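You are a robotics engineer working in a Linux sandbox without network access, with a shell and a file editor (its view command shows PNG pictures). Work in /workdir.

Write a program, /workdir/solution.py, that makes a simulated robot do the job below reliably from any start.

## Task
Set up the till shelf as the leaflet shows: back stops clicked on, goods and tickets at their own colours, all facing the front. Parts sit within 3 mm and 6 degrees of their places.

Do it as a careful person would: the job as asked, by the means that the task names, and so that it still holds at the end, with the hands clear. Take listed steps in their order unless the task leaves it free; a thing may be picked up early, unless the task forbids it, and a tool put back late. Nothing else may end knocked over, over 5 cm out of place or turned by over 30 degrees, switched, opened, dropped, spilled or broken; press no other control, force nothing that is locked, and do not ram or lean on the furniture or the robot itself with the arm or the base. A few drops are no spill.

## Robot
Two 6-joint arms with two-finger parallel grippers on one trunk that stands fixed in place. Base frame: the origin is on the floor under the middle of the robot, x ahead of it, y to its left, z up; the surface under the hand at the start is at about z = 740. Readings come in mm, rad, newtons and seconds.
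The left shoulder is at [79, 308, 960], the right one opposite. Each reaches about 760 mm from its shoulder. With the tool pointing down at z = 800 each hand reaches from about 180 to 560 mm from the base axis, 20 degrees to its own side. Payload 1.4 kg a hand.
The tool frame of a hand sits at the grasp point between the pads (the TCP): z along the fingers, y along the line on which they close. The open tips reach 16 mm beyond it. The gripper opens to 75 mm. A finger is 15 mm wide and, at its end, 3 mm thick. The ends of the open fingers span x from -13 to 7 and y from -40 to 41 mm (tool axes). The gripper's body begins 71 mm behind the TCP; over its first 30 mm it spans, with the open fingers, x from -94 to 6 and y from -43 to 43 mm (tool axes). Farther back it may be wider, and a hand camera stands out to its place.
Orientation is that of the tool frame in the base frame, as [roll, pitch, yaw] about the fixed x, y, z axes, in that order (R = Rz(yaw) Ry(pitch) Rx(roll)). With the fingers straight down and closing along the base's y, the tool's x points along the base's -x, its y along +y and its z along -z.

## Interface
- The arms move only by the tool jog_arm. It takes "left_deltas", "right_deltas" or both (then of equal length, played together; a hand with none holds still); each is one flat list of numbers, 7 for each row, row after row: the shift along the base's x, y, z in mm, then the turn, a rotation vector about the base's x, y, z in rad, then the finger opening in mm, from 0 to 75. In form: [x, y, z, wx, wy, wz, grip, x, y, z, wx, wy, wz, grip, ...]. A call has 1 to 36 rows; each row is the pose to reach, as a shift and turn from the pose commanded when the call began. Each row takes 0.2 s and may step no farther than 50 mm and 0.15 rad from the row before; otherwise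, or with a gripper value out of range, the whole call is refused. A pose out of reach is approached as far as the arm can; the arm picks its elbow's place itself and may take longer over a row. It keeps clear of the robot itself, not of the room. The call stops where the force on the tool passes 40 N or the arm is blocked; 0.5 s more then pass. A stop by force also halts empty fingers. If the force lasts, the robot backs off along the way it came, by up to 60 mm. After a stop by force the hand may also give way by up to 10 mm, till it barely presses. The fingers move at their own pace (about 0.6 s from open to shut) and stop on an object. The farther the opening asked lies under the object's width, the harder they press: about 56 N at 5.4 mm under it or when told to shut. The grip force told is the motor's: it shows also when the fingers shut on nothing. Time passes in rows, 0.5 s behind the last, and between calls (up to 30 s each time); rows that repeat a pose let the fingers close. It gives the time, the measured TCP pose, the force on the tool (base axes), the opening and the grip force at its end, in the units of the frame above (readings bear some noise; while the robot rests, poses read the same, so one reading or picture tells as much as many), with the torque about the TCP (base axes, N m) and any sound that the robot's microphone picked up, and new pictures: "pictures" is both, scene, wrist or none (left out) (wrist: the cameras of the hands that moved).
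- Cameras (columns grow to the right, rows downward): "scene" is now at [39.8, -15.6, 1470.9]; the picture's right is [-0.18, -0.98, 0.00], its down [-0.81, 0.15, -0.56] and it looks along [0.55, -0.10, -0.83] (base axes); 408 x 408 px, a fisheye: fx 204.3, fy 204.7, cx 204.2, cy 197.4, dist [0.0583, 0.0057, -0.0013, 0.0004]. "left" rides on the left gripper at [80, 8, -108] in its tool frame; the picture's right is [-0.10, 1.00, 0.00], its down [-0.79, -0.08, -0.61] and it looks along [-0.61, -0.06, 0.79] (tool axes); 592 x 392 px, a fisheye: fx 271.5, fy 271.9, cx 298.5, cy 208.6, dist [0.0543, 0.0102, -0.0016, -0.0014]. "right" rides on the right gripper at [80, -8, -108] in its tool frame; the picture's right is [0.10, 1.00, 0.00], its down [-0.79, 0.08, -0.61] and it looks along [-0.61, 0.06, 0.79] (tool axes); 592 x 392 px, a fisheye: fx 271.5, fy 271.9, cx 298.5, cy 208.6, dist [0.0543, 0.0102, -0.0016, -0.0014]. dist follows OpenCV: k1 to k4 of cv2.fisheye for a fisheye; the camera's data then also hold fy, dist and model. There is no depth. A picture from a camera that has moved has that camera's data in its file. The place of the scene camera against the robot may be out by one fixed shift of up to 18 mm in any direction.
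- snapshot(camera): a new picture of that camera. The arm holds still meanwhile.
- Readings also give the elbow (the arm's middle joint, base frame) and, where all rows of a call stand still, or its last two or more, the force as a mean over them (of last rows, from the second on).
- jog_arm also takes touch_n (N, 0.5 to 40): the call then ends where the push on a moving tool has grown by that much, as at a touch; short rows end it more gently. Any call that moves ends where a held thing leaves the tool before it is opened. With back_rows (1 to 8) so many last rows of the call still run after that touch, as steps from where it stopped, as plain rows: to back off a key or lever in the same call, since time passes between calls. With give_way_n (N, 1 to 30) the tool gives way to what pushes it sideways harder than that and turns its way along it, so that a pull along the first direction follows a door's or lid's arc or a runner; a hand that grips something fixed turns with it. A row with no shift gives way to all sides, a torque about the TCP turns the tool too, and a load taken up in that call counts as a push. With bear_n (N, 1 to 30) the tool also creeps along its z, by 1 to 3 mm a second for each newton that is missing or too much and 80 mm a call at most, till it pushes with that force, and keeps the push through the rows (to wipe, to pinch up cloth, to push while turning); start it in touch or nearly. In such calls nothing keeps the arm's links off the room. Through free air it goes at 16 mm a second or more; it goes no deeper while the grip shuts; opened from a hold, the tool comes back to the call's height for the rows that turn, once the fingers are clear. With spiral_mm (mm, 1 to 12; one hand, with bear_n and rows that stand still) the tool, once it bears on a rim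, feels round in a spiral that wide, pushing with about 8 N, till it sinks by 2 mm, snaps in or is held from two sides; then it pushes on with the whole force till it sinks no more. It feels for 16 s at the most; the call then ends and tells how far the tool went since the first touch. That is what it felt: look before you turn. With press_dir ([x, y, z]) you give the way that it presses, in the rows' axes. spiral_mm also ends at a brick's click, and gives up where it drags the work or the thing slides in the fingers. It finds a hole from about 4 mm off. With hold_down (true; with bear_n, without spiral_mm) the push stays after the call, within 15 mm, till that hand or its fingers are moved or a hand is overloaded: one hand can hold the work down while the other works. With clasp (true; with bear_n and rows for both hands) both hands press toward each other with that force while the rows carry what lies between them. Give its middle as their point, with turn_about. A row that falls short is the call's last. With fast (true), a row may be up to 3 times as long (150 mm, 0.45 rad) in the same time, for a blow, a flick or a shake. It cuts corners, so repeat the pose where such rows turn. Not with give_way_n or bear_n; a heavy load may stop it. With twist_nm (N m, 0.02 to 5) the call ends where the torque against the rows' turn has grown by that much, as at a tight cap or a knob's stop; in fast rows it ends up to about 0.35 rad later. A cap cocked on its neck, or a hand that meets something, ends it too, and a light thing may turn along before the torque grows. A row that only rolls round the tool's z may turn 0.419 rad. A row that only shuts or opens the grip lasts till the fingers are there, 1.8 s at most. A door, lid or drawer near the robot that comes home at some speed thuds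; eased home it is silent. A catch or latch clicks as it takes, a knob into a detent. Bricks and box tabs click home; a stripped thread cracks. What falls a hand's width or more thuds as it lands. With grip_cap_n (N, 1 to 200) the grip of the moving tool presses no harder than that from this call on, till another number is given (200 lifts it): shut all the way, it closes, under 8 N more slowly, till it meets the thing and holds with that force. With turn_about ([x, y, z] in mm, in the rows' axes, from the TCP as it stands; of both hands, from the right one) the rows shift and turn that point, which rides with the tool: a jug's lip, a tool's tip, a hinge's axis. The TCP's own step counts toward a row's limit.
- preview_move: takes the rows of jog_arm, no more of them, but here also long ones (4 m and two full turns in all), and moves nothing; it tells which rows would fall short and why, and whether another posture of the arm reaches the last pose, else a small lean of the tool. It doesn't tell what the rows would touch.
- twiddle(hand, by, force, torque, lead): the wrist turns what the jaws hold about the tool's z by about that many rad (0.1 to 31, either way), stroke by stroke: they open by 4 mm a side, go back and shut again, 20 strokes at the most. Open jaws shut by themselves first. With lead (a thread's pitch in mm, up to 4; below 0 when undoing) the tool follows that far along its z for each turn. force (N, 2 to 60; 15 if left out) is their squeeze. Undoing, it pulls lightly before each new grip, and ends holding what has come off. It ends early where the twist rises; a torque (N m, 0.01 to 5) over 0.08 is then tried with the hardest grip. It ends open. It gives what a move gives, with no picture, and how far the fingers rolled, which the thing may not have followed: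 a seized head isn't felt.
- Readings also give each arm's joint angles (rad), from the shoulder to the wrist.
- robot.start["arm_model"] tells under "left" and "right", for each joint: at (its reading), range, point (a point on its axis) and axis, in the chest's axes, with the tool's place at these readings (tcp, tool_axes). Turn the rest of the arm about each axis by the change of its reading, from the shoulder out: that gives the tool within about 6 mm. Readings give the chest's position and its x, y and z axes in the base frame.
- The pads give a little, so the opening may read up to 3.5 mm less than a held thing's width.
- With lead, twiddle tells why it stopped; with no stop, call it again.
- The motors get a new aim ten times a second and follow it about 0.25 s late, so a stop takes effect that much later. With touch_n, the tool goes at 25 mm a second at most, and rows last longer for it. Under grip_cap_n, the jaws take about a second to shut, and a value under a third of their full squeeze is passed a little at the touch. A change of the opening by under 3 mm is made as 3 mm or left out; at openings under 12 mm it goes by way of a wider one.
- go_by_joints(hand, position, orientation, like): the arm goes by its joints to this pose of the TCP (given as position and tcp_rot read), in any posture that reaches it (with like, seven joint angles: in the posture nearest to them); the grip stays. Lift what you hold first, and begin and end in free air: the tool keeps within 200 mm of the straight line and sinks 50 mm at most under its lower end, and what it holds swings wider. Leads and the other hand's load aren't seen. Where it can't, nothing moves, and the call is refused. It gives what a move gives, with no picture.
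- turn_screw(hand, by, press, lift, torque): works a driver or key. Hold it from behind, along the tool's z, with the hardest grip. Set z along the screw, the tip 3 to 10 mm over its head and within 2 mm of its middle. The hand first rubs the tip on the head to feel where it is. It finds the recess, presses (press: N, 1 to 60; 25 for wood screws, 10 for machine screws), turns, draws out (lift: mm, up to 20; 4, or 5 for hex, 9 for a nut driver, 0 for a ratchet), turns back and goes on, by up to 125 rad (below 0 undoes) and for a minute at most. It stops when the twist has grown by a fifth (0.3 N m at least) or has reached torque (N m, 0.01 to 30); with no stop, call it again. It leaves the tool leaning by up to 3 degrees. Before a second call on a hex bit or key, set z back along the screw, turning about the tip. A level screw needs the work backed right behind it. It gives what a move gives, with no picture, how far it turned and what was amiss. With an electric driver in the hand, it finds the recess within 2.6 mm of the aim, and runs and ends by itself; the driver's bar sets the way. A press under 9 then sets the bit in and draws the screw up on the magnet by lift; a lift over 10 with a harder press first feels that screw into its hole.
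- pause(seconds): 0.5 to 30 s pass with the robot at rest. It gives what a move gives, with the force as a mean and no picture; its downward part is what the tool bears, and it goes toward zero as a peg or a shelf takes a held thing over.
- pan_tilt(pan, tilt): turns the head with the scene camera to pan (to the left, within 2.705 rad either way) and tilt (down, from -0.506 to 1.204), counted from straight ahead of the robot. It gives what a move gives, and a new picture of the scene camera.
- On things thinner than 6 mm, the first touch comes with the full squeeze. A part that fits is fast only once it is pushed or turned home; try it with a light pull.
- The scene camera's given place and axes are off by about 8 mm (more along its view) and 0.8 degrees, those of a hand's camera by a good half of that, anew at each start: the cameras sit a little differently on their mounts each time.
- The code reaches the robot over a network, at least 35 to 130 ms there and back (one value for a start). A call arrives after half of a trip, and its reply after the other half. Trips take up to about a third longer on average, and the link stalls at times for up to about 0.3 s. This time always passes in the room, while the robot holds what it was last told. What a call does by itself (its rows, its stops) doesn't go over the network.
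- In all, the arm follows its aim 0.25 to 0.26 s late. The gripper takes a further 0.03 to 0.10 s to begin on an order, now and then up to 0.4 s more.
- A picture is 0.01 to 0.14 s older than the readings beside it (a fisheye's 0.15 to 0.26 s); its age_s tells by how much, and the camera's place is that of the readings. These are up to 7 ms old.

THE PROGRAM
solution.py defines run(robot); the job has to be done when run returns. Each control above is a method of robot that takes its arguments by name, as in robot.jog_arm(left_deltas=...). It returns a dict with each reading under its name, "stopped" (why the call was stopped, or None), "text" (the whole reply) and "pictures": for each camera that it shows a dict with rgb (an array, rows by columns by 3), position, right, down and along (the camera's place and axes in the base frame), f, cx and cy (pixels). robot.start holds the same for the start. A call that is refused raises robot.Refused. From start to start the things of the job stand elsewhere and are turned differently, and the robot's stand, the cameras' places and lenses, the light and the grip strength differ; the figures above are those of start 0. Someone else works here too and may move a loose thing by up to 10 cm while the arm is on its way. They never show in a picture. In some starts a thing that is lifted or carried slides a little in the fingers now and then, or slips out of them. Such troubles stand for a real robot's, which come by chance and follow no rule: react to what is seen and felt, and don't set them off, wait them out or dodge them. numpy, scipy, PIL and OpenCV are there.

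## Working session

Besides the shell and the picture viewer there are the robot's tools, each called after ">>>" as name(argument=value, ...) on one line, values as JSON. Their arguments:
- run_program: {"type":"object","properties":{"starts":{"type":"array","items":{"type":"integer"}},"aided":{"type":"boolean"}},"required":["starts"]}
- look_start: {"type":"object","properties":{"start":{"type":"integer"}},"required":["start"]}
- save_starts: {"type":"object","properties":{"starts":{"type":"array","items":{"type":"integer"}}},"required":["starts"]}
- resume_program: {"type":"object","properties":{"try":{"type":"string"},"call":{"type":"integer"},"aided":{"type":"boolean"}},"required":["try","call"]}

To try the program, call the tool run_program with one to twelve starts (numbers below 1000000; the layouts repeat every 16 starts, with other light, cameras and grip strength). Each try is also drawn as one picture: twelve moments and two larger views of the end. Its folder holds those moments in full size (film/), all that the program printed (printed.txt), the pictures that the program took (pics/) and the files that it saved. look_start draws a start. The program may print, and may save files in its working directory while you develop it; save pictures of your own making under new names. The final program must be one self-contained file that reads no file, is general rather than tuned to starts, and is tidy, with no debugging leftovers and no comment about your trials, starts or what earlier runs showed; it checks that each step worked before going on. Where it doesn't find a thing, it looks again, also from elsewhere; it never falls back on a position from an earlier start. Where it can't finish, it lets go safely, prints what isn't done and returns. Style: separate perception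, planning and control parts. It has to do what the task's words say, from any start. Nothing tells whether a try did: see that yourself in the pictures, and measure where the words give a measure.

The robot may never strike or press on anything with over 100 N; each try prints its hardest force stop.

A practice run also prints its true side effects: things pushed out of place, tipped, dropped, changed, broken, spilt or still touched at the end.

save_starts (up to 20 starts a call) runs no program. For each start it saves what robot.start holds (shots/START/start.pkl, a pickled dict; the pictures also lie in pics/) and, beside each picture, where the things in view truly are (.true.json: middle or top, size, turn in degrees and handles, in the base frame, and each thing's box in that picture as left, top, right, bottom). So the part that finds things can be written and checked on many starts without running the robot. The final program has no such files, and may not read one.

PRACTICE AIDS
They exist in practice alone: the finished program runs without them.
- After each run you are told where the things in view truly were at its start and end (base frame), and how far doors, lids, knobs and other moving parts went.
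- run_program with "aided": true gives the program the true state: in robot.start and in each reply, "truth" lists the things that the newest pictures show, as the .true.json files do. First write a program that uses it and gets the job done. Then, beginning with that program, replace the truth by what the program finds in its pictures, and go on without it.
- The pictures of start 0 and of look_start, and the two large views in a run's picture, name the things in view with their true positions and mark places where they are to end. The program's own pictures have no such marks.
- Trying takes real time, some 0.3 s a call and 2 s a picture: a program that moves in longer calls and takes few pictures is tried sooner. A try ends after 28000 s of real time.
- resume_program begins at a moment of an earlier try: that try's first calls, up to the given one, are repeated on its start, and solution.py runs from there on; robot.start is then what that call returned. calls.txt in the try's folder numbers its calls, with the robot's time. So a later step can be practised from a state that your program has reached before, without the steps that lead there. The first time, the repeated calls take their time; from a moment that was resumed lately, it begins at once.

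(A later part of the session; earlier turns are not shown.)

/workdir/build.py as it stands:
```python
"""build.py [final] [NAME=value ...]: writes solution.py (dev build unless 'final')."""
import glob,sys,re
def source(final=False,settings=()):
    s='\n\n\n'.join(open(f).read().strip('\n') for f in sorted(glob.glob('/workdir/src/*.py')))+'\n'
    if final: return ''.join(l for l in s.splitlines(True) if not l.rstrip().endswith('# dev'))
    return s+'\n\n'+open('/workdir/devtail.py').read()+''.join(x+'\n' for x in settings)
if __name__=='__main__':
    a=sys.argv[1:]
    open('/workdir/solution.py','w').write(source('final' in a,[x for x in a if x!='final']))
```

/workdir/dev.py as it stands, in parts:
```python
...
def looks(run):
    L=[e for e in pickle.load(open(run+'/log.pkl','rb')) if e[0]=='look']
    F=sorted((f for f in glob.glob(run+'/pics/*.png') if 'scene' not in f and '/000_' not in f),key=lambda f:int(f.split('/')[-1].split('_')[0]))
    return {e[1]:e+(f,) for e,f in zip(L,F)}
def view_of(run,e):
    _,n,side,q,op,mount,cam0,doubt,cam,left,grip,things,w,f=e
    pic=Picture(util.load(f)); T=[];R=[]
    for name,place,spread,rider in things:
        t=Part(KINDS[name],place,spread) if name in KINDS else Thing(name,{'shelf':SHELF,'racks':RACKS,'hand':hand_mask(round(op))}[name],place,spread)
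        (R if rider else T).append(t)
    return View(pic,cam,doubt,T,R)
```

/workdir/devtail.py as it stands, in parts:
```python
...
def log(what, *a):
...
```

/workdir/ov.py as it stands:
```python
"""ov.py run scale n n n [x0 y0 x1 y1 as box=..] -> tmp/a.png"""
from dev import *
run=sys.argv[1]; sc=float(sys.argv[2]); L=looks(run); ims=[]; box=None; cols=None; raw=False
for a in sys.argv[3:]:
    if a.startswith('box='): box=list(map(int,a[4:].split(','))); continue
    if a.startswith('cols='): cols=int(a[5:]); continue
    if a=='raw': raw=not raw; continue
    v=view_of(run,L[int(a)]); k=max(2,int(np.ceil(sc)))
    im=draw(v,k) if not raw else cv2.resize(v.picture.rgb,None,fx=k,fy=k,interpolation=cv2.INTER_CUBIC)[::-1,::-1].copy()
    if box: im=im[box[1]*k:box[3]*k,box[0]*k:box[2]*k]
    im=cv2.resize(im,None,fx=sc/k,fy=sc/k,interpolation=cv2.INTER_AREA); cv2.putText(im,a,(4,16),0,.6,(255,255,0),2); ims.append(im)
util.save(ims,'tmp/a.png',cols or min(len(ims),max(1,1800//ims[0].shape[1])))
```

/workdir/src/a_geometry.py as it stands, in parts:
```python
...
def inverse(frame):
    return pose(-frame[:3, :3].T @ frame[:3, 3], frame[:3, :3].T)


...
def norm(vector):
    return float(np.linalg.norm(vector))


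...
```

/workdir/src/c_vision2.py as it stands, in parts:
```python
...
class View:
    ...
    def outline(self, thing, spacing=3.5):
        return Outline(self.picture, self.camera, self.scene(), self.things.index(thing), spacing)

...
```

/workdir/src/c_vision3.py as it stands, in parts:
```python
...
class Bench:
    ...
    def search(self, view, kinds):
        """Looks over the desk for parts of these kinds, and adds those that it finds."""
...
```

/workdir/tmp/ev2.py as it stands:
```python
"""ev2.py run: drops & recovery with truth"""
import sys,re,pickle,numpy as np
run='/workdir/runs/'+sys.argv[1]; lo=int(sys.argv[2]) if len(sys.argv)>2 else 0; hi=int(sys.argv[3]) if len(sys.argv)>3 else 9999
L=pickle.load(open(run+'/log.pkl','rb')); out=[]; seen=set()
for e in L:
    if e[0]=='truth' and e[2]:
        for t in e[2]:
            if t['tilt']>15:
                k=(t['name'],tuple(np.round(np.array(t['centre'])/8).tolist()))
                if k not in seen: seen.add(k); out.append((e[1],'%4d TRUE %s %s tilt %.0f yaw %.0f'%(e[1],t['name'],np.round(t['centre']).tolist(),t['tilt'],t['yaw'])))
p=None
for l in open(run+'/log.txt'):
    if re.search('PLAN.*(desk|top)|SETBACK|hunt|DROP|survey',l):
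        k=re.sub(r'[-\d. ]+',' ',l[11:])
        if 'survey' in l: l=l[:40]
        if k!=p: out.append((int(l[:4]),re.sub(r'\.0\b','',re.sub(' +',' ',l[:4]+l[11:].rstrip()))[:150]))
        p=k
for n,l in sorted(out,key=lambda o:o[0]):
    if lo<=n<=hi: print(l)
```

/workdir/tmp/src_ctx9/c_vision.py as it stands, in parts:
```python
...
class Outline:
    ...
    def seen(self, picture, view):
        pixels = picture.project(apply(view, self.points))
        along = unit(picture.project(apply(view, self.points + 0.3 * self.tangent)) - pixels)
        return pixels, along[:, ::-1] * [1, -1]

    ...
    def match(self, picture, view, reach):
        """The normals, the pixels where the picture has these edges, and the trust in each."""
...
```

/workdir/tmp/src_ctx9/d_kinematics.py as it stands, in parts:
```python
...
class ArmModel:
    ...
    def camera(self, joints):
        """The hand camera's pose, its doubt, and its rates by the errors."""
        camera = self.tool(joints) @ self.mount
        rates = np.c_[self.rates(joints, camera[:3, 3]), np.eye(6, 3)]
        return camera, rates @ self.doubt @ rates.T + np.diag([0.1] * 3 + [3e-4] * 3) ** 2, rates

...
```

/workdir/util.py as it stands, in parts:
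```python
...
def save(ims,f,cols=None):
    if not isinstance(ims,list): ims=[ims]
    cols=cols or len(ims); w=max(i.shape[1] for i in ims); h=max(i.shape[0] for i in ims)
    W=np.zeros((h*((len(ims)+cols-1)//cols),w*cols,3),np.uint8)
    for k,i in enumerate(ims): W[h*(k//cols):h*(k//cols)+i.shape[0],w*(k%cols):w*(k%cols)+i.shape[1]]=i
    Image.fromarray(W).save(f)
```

```bash
cd /workdir; sed -i "s/    if re.search('PLAN/    if l[:4].strip().isdigit() and re.search('PLAN/" tmp/ev2.py; grep -E "SOUGHT blue|locate blue" runs/031_start6/log.txt | awk '$1<=130' | cut -c1-190 | tail -14;  awk '$1>=163 && $1<=176' runs/031_start6/log.txt | grep -vE "pulse|miss |follow|route" | cut -c1-190 | head -40; python tmp/ev2.py 031_start6 440 560 | head -20
```

```text
 127  193.7   locate blue box [333.0  69.0 804.0] -> [332.8  69.1 803.6] top [-0.76, 0.09, 0.65] back [0.63, -0.15, 0.76] support 0.54/90 col 0.92
 127  193.7   locate blue box [341.0  56.0 781.0] -> [341.3  56.2 781.2] top [-0.8, 0.17, 0.58] back [0.57, -0.1, 0.82] support 0.50/81 col 0.93
 127  193.7   locate blue box [362.0  71.0 773.0] -> [362.4  70.9 773.4] top [0.81, -0.05, -0.58] back [0.56, -0.19, 0.8] support 0.53/82 col 0.92
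 127  193.7 SOUGHT blue box [65.8 -7.8 27.0] [ -6.3 -48.9  -0.5] support 0.43 -> 0.54
 164  285.2 LOOK l tool [-0.4 -0.1 -0.3] [-0.3  0.0  0.3]  s:0.85/225 d:0.50/43 d:0.83/27 gb:0.78/86 gb:0.97/33 pb:0.92/24 bb:0.74/19 bs:0.84/49 bs:0.94/32 bs:0.93/33 
 164  285.2   locate blue box [331.0  93.0 777.0] -> [330.9  93.5 777.1] top [-0.82, 0.3, 0.48] back [0.5, -0.01, 0.87] support 0.57/48 col 0.91
 164  285.2   locate blue box [318.0  99.0 794.0] -> [318.4  98.7 794.2] top [-0.81, 0.26, 0.53] back [0.54, -0.03, 0.84] support 0.53/62 col 0.87
 164  285.2   locate blue box [323.0  91.0 774.0] -> [322.8  91.3 774.2] top [-0.91, 0.24, 0.35] back [0.36, 0.02, 0.93] support 0.58/58 col 0.86
 166  289.2   locate blue box [286.0 123.0 799.0] -> [285.5 123.1 798.8] top [-0.0, 0.0, 1.0] back [0.99, -0.15, 0.0] support 0.41/134 col 0.78
 166  289.2   locate blue box [317.0 105.0 788.0] -> [317.3 105.1 788.0] top [-0.78, 0.26, 0.57] back [0.59, -0.03, 0.81] support 0.54/67 col 0.89
 166  289.2   locate blue box [312.0 104.0 784.0] -> [311.7 103.8 784.1] top [-0.86, 0.22, 0.46] back [0.47, -0.05, 0.88] support 0.44/72 col 0.84
 166  289.2   locate blue box [333.0  72.0 751.0] -> [333.5  71.7 750.8] top [-0.16, -0.99, 0.03] back [0.01, 0.03, 1.0] support 0.50/80 col 0.73
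 166  289.2   locate blue box [337.0  98.0 750.0] -> [337.1  97.9 750.4] top [0.16, 0.99, 0.02] back [0.09, -0.03, 1.0] support 0.43/91 col 0.75
 166  289.2 LOOK l tool [ 0.1  0.7 -0.0] [ 0.0 -0.0  0.0]  s:0.84/277 d:0.55/56 d:0.94/31 gb:0.91/66 gb:0.95/52 bs:1.00/40 bs:0.91/38 bs:0.96/27 bb*:0.50/60 col 0.90 T err [ 41.9 -26.6 -29.3
 166  289.2 PLAN blue box [376.0  86.0 739.0] top [-0.8, 0.2, 0.5] -> desk [390.0 -40.0] yaw -68 right tilt 65 yaw 180 cost 16.5
 170  302.0   locate blue box [288.0 123.0 799.0] -> [287.6 123.2 798.8] top [0.0, 0.0, 1.0] back [0.99, -0.15, 0.0] support 0.54/100 col 0.63
 170  302.0   locate blue box [287.0 123.0 799.0] -> [287.5 123.3 798.8] top [0.0, 0.0, 1.0] back [0.99, -0.15, -0.0] support 0.54/100 col 0.63
 170  302.0   locate blue box [263.0 111.0 768.0] -> [263.2 111.3 768.3] top [-0.15, -0.99, -0.0] back [0.99, -0.15, 0.06] support 0.43/111 col 0.67
 170  302.0 LOOK r tool [-1.5  0.2 -1.7] [-0.2  0.2 -0.2]  s:0.91/34 bb*:0.02/123 col 0.10 T err [ 41.9 -26.6 -29.3] tilt 58/0
 172  308.6   locate blue box [290.0 124.0 799.0] -> [290.1 124.1 798.8] top [-0.0, 0.0, 1.0] back [-0.96, 0.28, -0.0] support 0.68/72 col 0.96
 172  308.6   locate blue box [290.0 125.0 799.0] -> [290.4 124.9 798.7] top [-0.0, 0.0, 1.0] back [-0.96, 0.28, -0.0] support 0.66/71 col 0.96
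 172  308.6   locate blue box [293.0 143.0 782.0] -> [293.4 143.5 782.2] top [0.25, 0.97, -0.04] back [0.97, -0.25, -0.01] support 0.45/60 col 0.95
 172  308.6   locate blue box [289.0 133.0 811.0] -> [289.5 133.4 811.3] top [-0.18, -0.71, 0.68] back [-0.98, 0.18, -0.06] support 0.51/57 col 0.90
 172  308.6   locate blue box [295.0 142.0 793.0] -> [294.8 142.5 793.0] top [-0.14, -0.8, 0.58] back [-0.99, 0.15, -0.02] support 0.49/55 col 0.94
 172  308.6   locate blue box [301.0 175.0 787.0] -> [301.0 175.1 787.5] top [0.15, 0.98, -0.16] back [-0.99, 0.14, -0.03] support 0.52/62 col 0.79
 172  308.6   locate blue box [290.0 134.0 810.0] -> [290.0 134.5 810.1] top [-0.17, -0.72, 0.68] back [-0.98, 0.18, -0.06] support 0.51/57 col 0.91
 172  308.6   locate blue box [295.0 143.0 791.0] -> [295.1 142.7 790.7] top [-0.14, -0.82, 0.55] back [-0.99, 0.15, -0.02] support 0.49/55 col 0.94
 172  308.6   locate blue box [295.0 137.0 785.0] -> [295.3 137.0 785.1] top [-0.24, -0.88, 0.41] back [-0.96, 0.27, 0.02] support 0.51/61 col 0.97
 172  308.6   locate blue box [288.0 118.0 783.0] -> [288.4 117.9 782.7] top [-0.28, -0.96, 0.03] back [-0.96, 0.29, 0.01] support 0.58/73 col 0.96
 172  308.6 SOUGHT blue box [-86.3  38.3   1.2] [-81.3  23.0 151.5] support 0.00 -> 0.68
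 172  308.6 LOOK r tool [-1.2  0.4  4.0] [ 0.2 -0.3  0.2]  s:0.75/107 d:0.48/17 gb:0.78/66 gb:0.89/90 pb:0.64/87 pb:1.00/25 bb:0.73/53 bb*:0.70/75 col 0.96 T err [ 4.7  1.6 -0.2] yaw 164/-9 
 172  308.6 PLAN blue box [290.0 124.0 740.0] yaw 164 -> desk [350.0 -40.0] yaw 22 left tilt 0 yaw 180 cost 11.5
 175  321.0   locate blue box [316.0 104.0 763.0] -> [316.3 104.4 762.8] top [-0.12, -0.99, -0.07] back [-0.99, 0.12, 0.07] support 0.54/120 col 0.83
 175  321.0   locate blue box [308.0 114.0 785.0] -> [307.7 114.5 784.6] top [-0.09, -0.99, -0.1] back [-0.99, 0.1, -0.04] support 0.41/110 col 0.76
 175  321.0 LOOK l tool [ 1.2 -0.5  0.3] [-0.0 -0.1 -0.2]  s:0.92/181 d:0.68/16 d:0.86/21 gb:0.83/100 pb:0.57/28 bs:1.00/16 bs:0.87/16 bb*:0.22/92 col 0.67 T err [ 4.7  1.6 -0.2] yaw 164/-9 
 480 PLAN blue box [392 81 756] top [-1, 0.2, 0.2] -> desk [390 -80] yaw 68 left tilt 80 yaw 180 cost 51
 484 SETBACK the blue box is not where it was
 488 hunt blue box [306.9 131.7]
 502 hunt blue box (560, -330)
 514 SETBACK the blue box is not to be found
 552 PLAN pink bottle [524 113 762] top [0.6, -0.8, 0] -> desk [451 97] top [-0.3, -0.9, 0] left tilt 120 yaw -60 cost 15.3
 560 TRUE bubble mix bottle [414.0, 54.0, 784.0] tilt 90 yaw 159
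```

```bash
cd /workdir; python ov.py runs/031_start6 1.0 cols=3 127 153 164 raw 127 172 164
```

```text
(no output)
```

View /workdir/tmp/a.png

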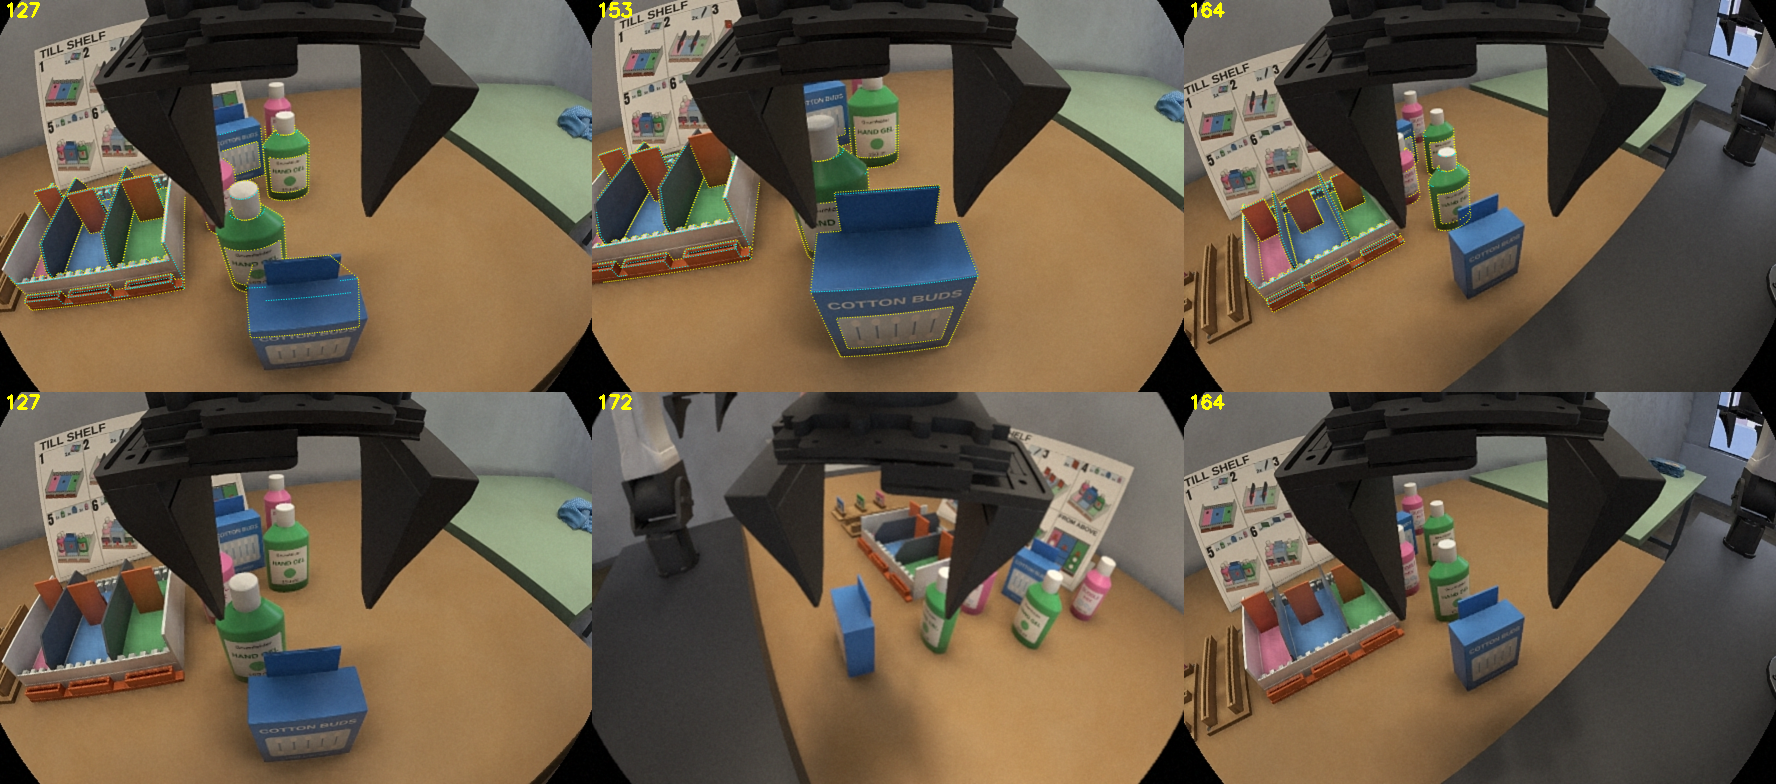

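```bash
cd /workdir; grep -v '^$' src/c_vision.py | sed -n 111,160p | cut -c1-150; python - <<'E'
import glob,re,collections,numpy as np
D=collections.defaultdict(list)
for f in glob.glob('/workdir/runs/02[6-9]_start*/log.txt')+glob.glob('/workdir/runs/03*_start*/log.txt'):
    for l in open(f):
        if 'LOOK' in l and ' grip ' not in l:
            m=re.search(r'(bb|gb|pb|bs)\*:([\d.]+)/(\d+).* col ([\d.]+)',l)
            if m and 'tilt 90' not in l and '/90' not in l[-8:]: D[m[1]].append((float(m[2]),float(m[4]),float(m[2])+float(m[4])))
for k,v in D.items():
    v=np.array(v); print(k,len(v),[np.percentile(v[:,i],[1,3,10,50]).round(2).tolist() for i in range(3)])
E
```

```text
        self.keep(own.any(0) & unhidden & ~flush & (colour != MASKED).all(0))
    def keep(self, chosen):
        for name, values in vars(self).items():
            setattr(self, name, values[chosen])
    def seen(self, picture, view):
        pixels = picture.project(apply(view, self.points))
        along = unit(picture.project(apply(view, self.points + 0.3 * self.tangent)) - pixels)
        return pixels, along[:, ::-1] * [1, -1]
    def agreement(self, picture, pixels, normals, gap=2.0):
        """How well the colours to both sides of the pixels fit, from -1 to 1."""
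        score = 0
        for mine, other, side in ((self.before, self.behind, -1), (self.behind, self.before, 1)):
            colours = np.maximum(mine, 0)
            contrast = (picture.chance_at(pixels + side * gap * normals, colours)
                        - picture.chance_at(pixels - side * gap * normals, colours))
            score = score + contrast * np.where(mine < 0, 0, np.where(other < 0, 1, 0.5))
        return score
    def match(self, picture, view, reach):
        """The normals, the pixels where the picture has these edges, and the trust in each."""
        pixels, normals = self.seen(picture, view)
        steps = np.arange(-reach - 1.5, reach + 1.51, 0.5)
        line = pixels + steps[:, None, None] * normals
        along = normals[:, ::-1] * [1, -1]
        tones = sum(cv2.remap(picture.smooth, (line + side * along).astype(np.float32), None, cv2.INTER_LINEAR,
                              borderMode=cv2.BORDER_REPLICATE) for side in (-1, 0, 1)) / 3
        slope = np.linalg.norm(tones[4:] - tones[:-4], axis=2) / np.exp(picture.level)
        steps, line = steps[3:-3], line[3:-3]
        lower, middle, upper = slope[:-2], slope[1:-1], slope[2:]
        crease = self.before == self.behind
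        fitting = np.where(crease, 0.3 * (reach <= 2.5), np.maximum(self.agreement(picture, line, normals), 0))
        trust = fitting * np.clip((middle - 0.04) / 0.12, 0, 1) * ((middle >= lower) & (middle > upper))
        best = np.argmax(trust * np.exp(-0.5 * (steps[:, None] / reach) ** 2) * (0.5 + np.minimum(middle, 0.5)), 0)
        at = (best, np.arange(len(best)))
        fine = 0.25 * (upper[at] - lower[at]) / np.maximum(2 * middle[at] - upper[at] - lower[at], 1e-6)
        found = pixels + (steps[best] + np.clip(fine, -0.25, 0.25))[:, None] * normals
        return normals, found, trust[at] * np.where(self.clean, 1, 0.5)
def pixel_rates(picture, points, normals):
    """How far a pixel moves along its normal for each mm that its point moves, in camera axes."""
    pixels = picture.project(points)
    return pixels, np.stack([np.sum((picture.project(points + 0.05 * axis) - pixels) * normals, 1) / 0.05
                             for axis in np.eye(3)], 1)
bs 234 [[0.78, 0.85, 0.89, 0.99], [0.61, 0.68, 0.85, 0.98], [1.6, 1.66, 1.79, 1.96]]
bb 247 [[0.03, 0.04, 0.09, 0.86], [0.23, 0.42, 0.55, 0.94], [0.29, 0.54, 0.61, 1.79]]
gb 173 [[0.65, 0.66, 0.72, 0.8], [0.79, 0.87, 0.89, 0.93], [1.49, 1.55, 1.63, 1.73]]
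pb 138 [[0.56, 0.59, 0.66, 0.74], [0.9, 0.91, 0.92, 0.94], [1.49, 1.52, 1.59, 1.69]]
```

```bash
cd /workdir; cat > tmp/t24.py <<'E'
import sys; sys.path.insert(0,'/workdir')
from dev import *
run=sys.argv[1]; L=looks(run); ims=[]
for n in map(int,sys.argv[3:]):
    v=view_of(run,L[n]); t=min((t for t in v.things if t.name==sys.argv[2]),key=lambda t:norm(t.place[:3,3]-v.camera[:3,3]))
    o=v.outline(t); pic=v.picture; nm,found,trust=o.match(pic,inverse(v.camera)@t.place,1.5); px,_=o.seen(pic,inverse(v.camera)@t.place)
    miss=np.sum((found-px)*nm,1); c=(o.before!=o.behind)&o.clean; sc=3
    im=cv2.resize(pic.rgb,None,fx=sc,fy=sc,interpolation=cv2.INTER_CUBIC)
    for q,m,tr,k in zip(px,miss,trust,c):
        if k: cv2.circle(im,tuple(np.rint((q+.5)*sc-.5).astype(int)),2,(255,0,0) if abs(m)>1 else (0,255,0) if tr>.4 else (255,255,0),-1)
    cm=np.array([(255,255,255),(0,0,0),(255,100,180),(0,80,255),(0,200,0),(255,100,0),(200,170,100)],np.uint8)[pic.chance[:7].argmax(0)]
    cm=cv2.resize(cm,None,fx=sc,fy=sc,interpolation=cv2.INTER_NEAREST)
    x0,y0=np.maximum(px.min(0).astype(int)-20,0)*sc; x1,y1=(px.max(0).astype(int)+20)*sc
    ims+=[a[y0:y1,x0:x1][::-1,::-1].copy() for a in (im,cm)]; print(pic.level)
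util.save(ims,'tmp/a.png',4)
E
python tmp/t24.py runs/031_start6 "blue box" 151 153
```

```text
4.812558650970459
4.829266548156738
```

View /workdir/tmp/a.png

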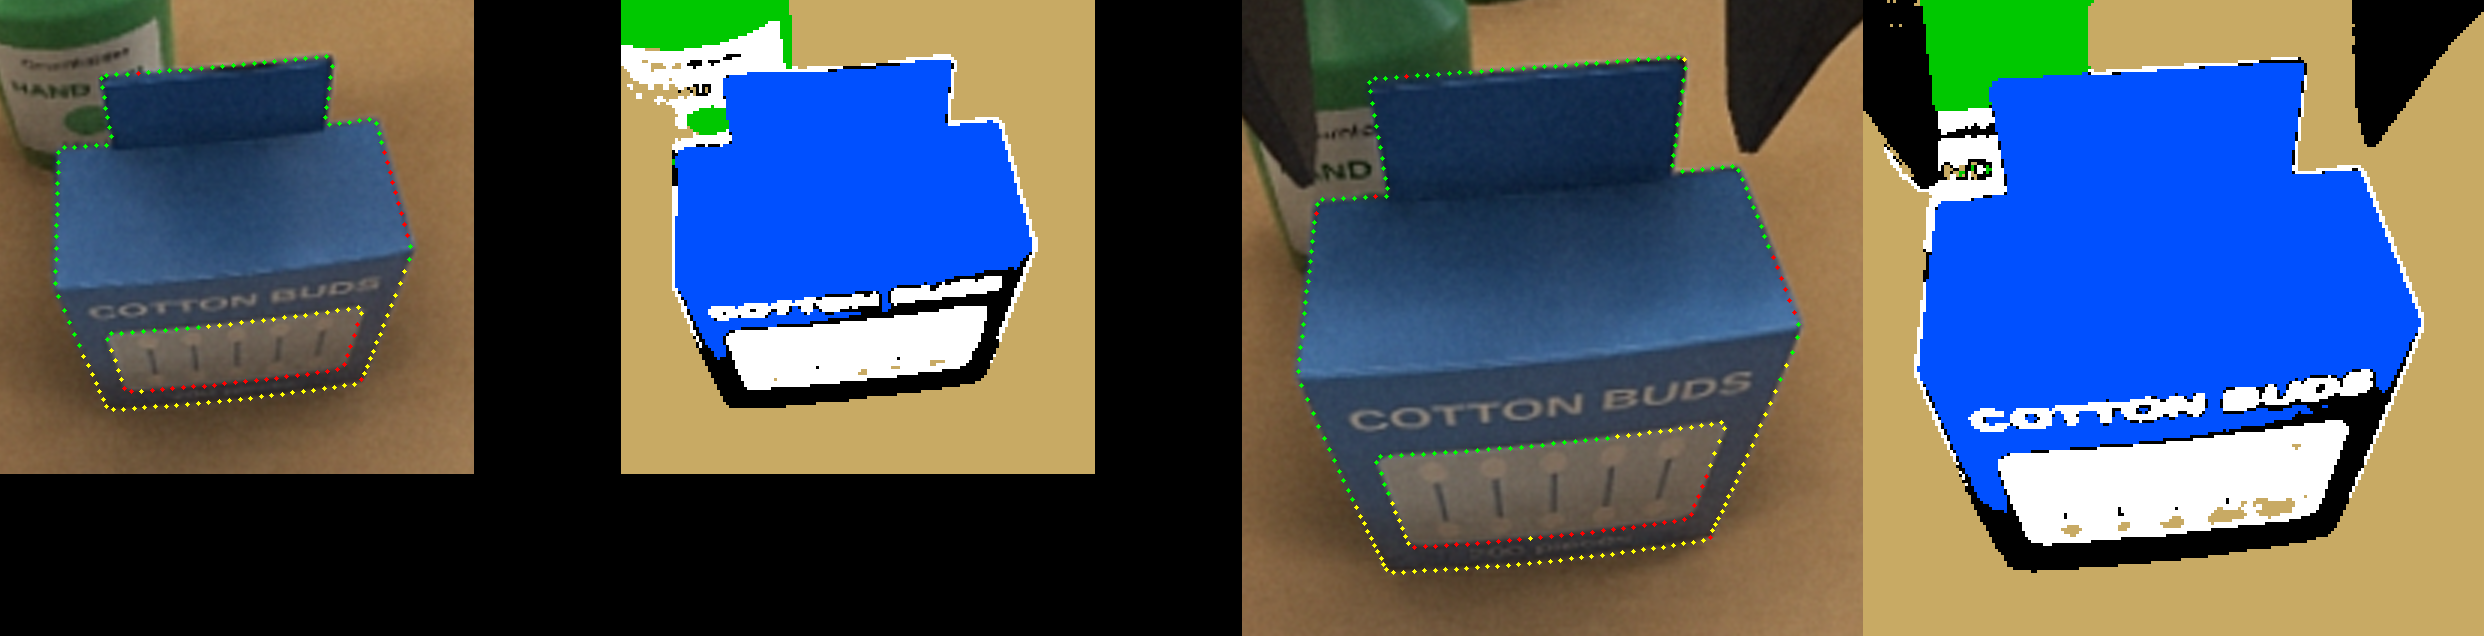

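```bash
cd /workdir; awk '$1>=313 && $1<=326' runs/031_start10/log.txt | grep -vE "pulse|miss |follow|locate" | cut -c1-130 | head -30; python tmp/ev2.py 031_start15 125 | awk '!s[substr($0,5)]++' | head -32; python ov.py runs/031_start10 0.8 cols=2 317 321; cp tmp/a.png tmp/b.png
```

```text
 313  482.9 hunt blue box [712.8 203.9]
 313  482.9 route left [[555, 229, 945]]
 315  487.3 LOOK l tool [ 1.2 -1.2 -0.3] [-0.1 -0.2  0.1]  s:0.68/214 d:0.36/39 d:0.75/20 pb:0.58/12 bs:0.91/22 bs:1.00/12 gb:0.90
 315  487.3 route left [[533, 195, 965]]
 317  493.7 LOOK l tool [-0.0  1.6 -0.5] [0.2 0.1 0.2]  s:0.71/197 d:0.42/39 d:0.72/24 pb:0.62/13 bb:0.97/25 bs:0.85/14 gb:0.96/32
 317  493.7 route left [[543, 229, 964]]
 319  501.3 LOOK l tool [-0.5 -0.2  1.3] [-0.1 -0.0  0.0]  s:0.72/175 d:0.75/59 bs:0.73/21 gb:0.92/45 pb:0.97/90 bb*:0.98/164 col 
 319  501.3 PLAN blue box [613.0 157.0 751.0] top [0.6, 0.2, 0.8] -> desk [590.0 -80.0] yaw 0 left tilt 85 yaw 0 cost 35.3
 319  501.3 route left [[659, 173, 882]]
 321  508.3 LOOK l tool [-0.5  0.9 -1.0] [0.1 0.2 0.0]  pb:1.00/11 bb*:0.83/188 col 0.92 T err [-0.4 -0.2  0.6] tilt 42/42
 321  508.3 route left [[525, 160, 962]]
 323  516.4 LOOK l tool [0.7 0.6 0.2] [-0.2 -0.1 -0.0]  s:0.82/171 d:0.55/36 d:0.55/33 pb:0.95/41 bb:0.95/56 bs:0.70/20 gb:0.91/63
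 323  516.4 PLAN blue box [613.0 156.0 751.0] top [0.6, 0.2, 0.8] -> desk [590.0 -80.0] yaw 0 left tilt 85 yaw 0 cost 35.0
 323  516.4 route left [[660, 173, 882]]
 325  522.5 LOOK l tool [-0.4 -0.5 -0.5] [-0.0  0.1 -0.1]  bb*:0.82/182 col 0.93 T err [0.7 1.6 0.7] tilt 42/42
 325  522.5 SETBACK the blue box cannot be taken and brought there
 325  522.5 PLAN green bottle [328.0 179.0 740.0] yaw -39 -> front green bottle [440.0 250.0] yaw -0 left tilt 20 yaw 0 cost 4.3
 325  522.5 route left [[315, 189, 923]]
 127 DROPPED blue box row 4 of 18 [ 555 90 1007]
 128 SETBACK dropped on purpose
 134 hunt blue box [635.2 55.4]
 136 TRUE cotton bud box [606.0, 61.0, 796.0] tilt 42 yaw -128
 177 DROPPED green bottle row 3 of 18 [ 498 -29 1008]
 184 hunt green bottle [542.4 -36.9]
 230 DROPPED pink bottle row 13 of 27 [ 595 225 1055]
 237 hunt pink bottle [643.1 269.5]
 239 TRUE bubble mix bottle [649.0, 289.0, 765.0] tilt 90 yaw -24
 239 TRUE cotton bud box [609.0, 56.0, 758.0] tilt 90 yaw -138
 241 PLAN pink bottle [627 237 763] top [0.4, 0.9, -0] -> desk [411 17] top [-0.3, -0.9, -0] left tilt 120 yaw 60 cost 38
 252 TRUE bubble mix bottle [462.0, 712.0, 780.0] tilt 91 yaw 22
 257 TRUE bubble mix bottle [459.0, 710.0, 765.0] tilt 90 yaw 21
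 266 TRUE bubble mix bottle [464.0, 710.0, 777.0] tilt 90 yaw 19
 271 TRUE bubble mix bottle [458.0, 708.0, 765.0] tilt 90 yaw -163
 273 TRUE bubble mix bottle [560.0, 671.0, 765.0] tilt 90 yaw 147
 277 SETBACK the pink bottle cannot be taken and brought there
 339 SETBACK the blue box cannot be taken and brought there
```

View /workdir/tmp/b.png

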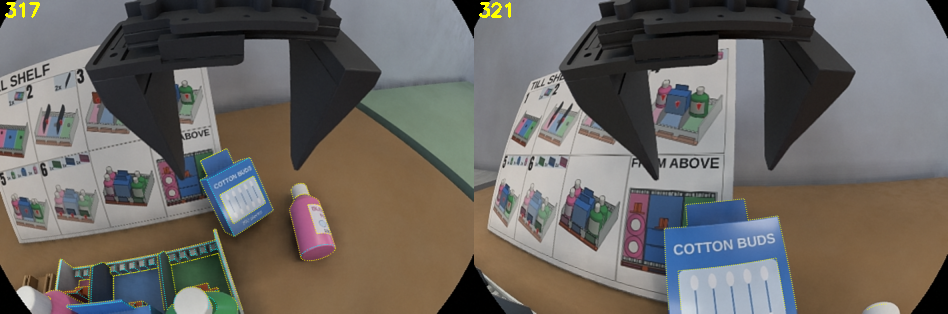

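```bash
cd /workdir; awk '$1>=241 && $1<=277' runs/031_start15/log.txt | grep -vE "pulse|miss |locate" | sed -E 's/ (s|d|gt|pt|bt|bs|gb|bb):[0-9.]+\/[0-9]+//g' | cut -c1-170 | head -70
```

```text
 241  391.2 LOOK l tool [0.3 0.1 0.2] [ 0.1 -0.1 -0.1]  pb:0.81/110 pb*:0.85/104 col 0.96 T err [ 1.2  0.6 -2.4] tilt 90/90
 241  391.2 PLAN pink bottle [627.0 237.0 763.0] top [0.4, 0.9, -0.0] -> desk [411.0  17.0] top [-0.3, -0.9, -0.0] left tilt 120 yaw 60 cost 38.0
 241  391.2 route left [[655, 320, 827]]
 242  398.4 follow l 13 rows, short [ 2  0  5  2  4 -2] [ 1  1 -1 -1  1 -1] mm [-1.8  1.8 -1.9] open 57.3
 243  398.4 LOOK l tool [-2.5 -2.4 -1.7] [ 0.1  0.6 -0.3]  pb*:0.94/149 col 0.98 T err [ 0.1  0.5 -0.5] tilt 90/90
 243  398.4 PLAN pink bottle [626.0 237.0 765.0] top [0.4, 0.9, -0.0] -> desk [491.0 663.0] top [-0.3, 0.9, 0.0] left tilt 120 yaw 60 cost 40.2
 244  404.2 follow l 5 rows, short [  0  13 -20   7   2  -5] [ 1  1 -1 -1 -1  1] mm [ 1.9  0.3 -1.2] open 57.3
 245  404.2 LOOK l tool [-0.1  0.7  0.1] [-0.1  0.0  0.0]  pb*:0.95/185 col 0.97 T err [ 0.6  1.9 -1.3] tilt 91/90
 249  416.0 grip 0.0 -> 26.9 N 41.8 None
 250  417.8 follow l 3 rows, short [ -1 -27   3  -6   1  -1] [ 0 -1 -1  1  0  0] mm [ 5.0 -0.1 15.1] open 26.9
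 250  417.8 route left [[665, 336, 842], [452, 763, 842], [452, 763, 795]]
 251  423.3 follow l 20 rows, short [ -3   1 -16   2   1  -5] [ 1  1  1 -1 -1  1] mm [4.2 2.0 4.8] open 26.9
 252  423.3 LOOK l tool [0.0 0.0 0.0] [0.0 0.0 0.0] grip [-0.5 -0.8 -0.0] [-0.1 -0.3 -0.4] pb*:0.91/178 col 0.98 T err [-0.5  2.0  2.3] tilt 91/91
 253  425.4 follow l 3 rows, short [ -2  18 -25   9   0   0] [ 0  1  1 -1  0  0] mm [ 2.3  0.7 -3.0] open 26.9
 254  426.4 grip 44.0 -> 43.7 N 0.0 None
 255  428.4 follow l 5 rows, short [ -1   1 -16  12  -3   1] [-1 -1  1  1  1 -1] mm [1.8 0.5 3.6] open 43.7
 255  428.4 route left [[380, 630, 965]]
 256  432.2 follow l 12 rows, short [-1  5 -9 12  0  3] [ 0 -1 -1  1 -1  1] mm [-0.5 -0.9  0.2] open 43.7
 257  432.2 LOOK l tool [-0.1  1.5  1.1] [ 0.1 -0.4  0.4]  pb*:0.91/104 col 0.97 T err [-0.4  2.6 -1.7] tilt 89/90
 257  432.2 PLAN pink bottle [485.0 659.0 762.0] top [-0.4, 0.9, 0.0] -> desk [491.0 663.0] top [-0.3, 0.9, -0.0] left tilt 120 yaw 60 cost 20.6
 257  432.2 route left [[443, 735, 829]]
 258  438.2 follow l 12 rows, short [-2  8 -8  3  2 -6] [ 0  1  1 -1  1 -1] mm [ 1.1 -0.1 -2.2] open 57.7
 259  438.2 LOOK l tool [-0.1 -0.1 -1.0] [-0.1  0.1  0.0]  pb*:0.97/150 col 0.97 T err [-0.9  2.1  2.3] tilt 90/90
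 259  438.2 PLAN pink bottle [483.0 658.0 767.0] top [-0.3, 0.9, 0.0] -> desk [491.0 663.0] top [-0.3, 0.9, 0.0] left tilt 115 yaw 60 cost 16.9
 260  443.9 follow l 8 rows, short [ 1  0 -3 -3  6 -2] [ 1  1 -1 -1 -1  1] mm [0.1 2.1 1.3] open 57.7
 261  443.9 LOOK l tool [ 0.7 -0.9 -0.3] [-0.1  0.0 -0.1]  pb*:0.94/192 col 0.98 T err [-1.8  3.5  2.4] tilt 90/90
 263  450.1 grip 0.0 -> 26.9 N 41.7 None
 264  451.7 follow l 3 rows, short [ 1 -9 -9  9 -1  0] [ 0 -1 -1  1  0  0] mm [1.0 1.6 7.2] open 26.9
 264  451.7 route left [[451, 765, 794]]
 265  453.1 follow l 2 rows, short [ 0 -5 -8 -1  3  0] [-1  1 -1  1  0  1] mm [1.5 3.1 5.8] open 26.9
 266  453.1 SOUGHT pink bottle [-0.0 -0.1  0.1] [-0.0 -0.0 -0.1] support 0.96 -> 0.95
 266  453.1 LOOK l tool [0.0 0.0 0.0] [0.0 0.0 0.0] grip [-2.3 -1.9 -1.3] [ 0.7 -0.2 -1.5] pb*:0.95/194 col 0.98 T err [-0.7  2.1  4.0] tilt 90/90
 267  454.8 follow l 2 rows, short [  0  14 -19  14   0   0] [ 0  1  1 -1  0  0] mm [ 0.2  0.0 -2.6] open 26.9
 268  455.8 grip 44.0 -> 43.7 N 0.0 None
 269  457.8 follow l 5 rows, short [ -2 -15  14  -2   0   3] [-1 -1  1  1  1 -1] mm [-0.5 -2.2  3.6] open 43.7
 269  457.8 route left [[383, 630, 965]]
 270  461.6 follow l 12 rows, short [ -2  10 -24  16   1   3] [-1 -1 -1  1 -1  1] mm [1.2 0.2 2.0] open 43.7
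 271  461.6 LOOK l tool [-0.3  1.6 -1.3] [-0.1 -0.1 -0.0]  pb*:0.74/105 col 0.91 T err [-0.6  0.8 -1.4] tilt 90/90
 271  461.6 PLAN pink bottle [481.0 655.0 764.0] top [-0.3, 0.9, 0.0] -> desk [491.0 663.0] top [-0.3, 0.9, -0.0] left tilt 115 yaw 60 cost 23.5
 271  461.6 route left [[439, 736, 829]]
 272  467.5 follow l 12 rows, short [  4  10 -19   4   2  -3] [ 1  1  1 -1  1 -1] mm [0.5 4.1 0.8] open 57.7
 273  467.5 SOUGHT pink bottle [ 46.8 -27.1   2.1] [ -22.2 -161.6  -10.7] support 0.00 -> 1.00
 273  467.5 LOOK l tool [ 0.2 -0.3 -0.1] [-0.0 -0.0 -0.0]  pb*:1.00/70 col 0.95 T err [-2.0  4.1 -0.1] tilt 91/90
 273  467.5 route left [[434, 624, 954]]
 274  473.5 follow l 15 rows, short [  0  15 -16  11  -1   5] [-1 -1 -1  1 -1  1] mm [ 0.1  0.1 -2.8] open 57.7
 275  473.5 LOOK l tool [-0.1  1.1 -0.4] [ 0.1 -0.1  0.1]  pb*:0.99/71 col 0.98 T err [ 0.2  1.5 -1.8] tilt 92/90
 275  473.5 route left [[477, 568, 955]]
 276  478.5 follow l 8 rows, short [-3  2  7 -5  3 -7] [-1  1 -1  1  1 -1] mm [ 0.9 -1.0 -2.4] open 57.7
 277  478.5 LOOK l tool [-0.0 -1.3  2.3] [ 0.1 -0.1 -0.2]  pb*:0.99/63 col 0.99 T err [-0.1  0.7 -0.8] tilt 92/90
 277  478.5 SETBACK the pink bottle cannot be taken and brought there
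 277  478.5 PLAN pink bottle [494.0 134.0 740.0] yaw -3 -> rear pink bottle [496.0 380.0] yaw -0 left tilt 20 yaw 0 cost 1.4
 277  478.5 route left [[478, 135, 919]]
```

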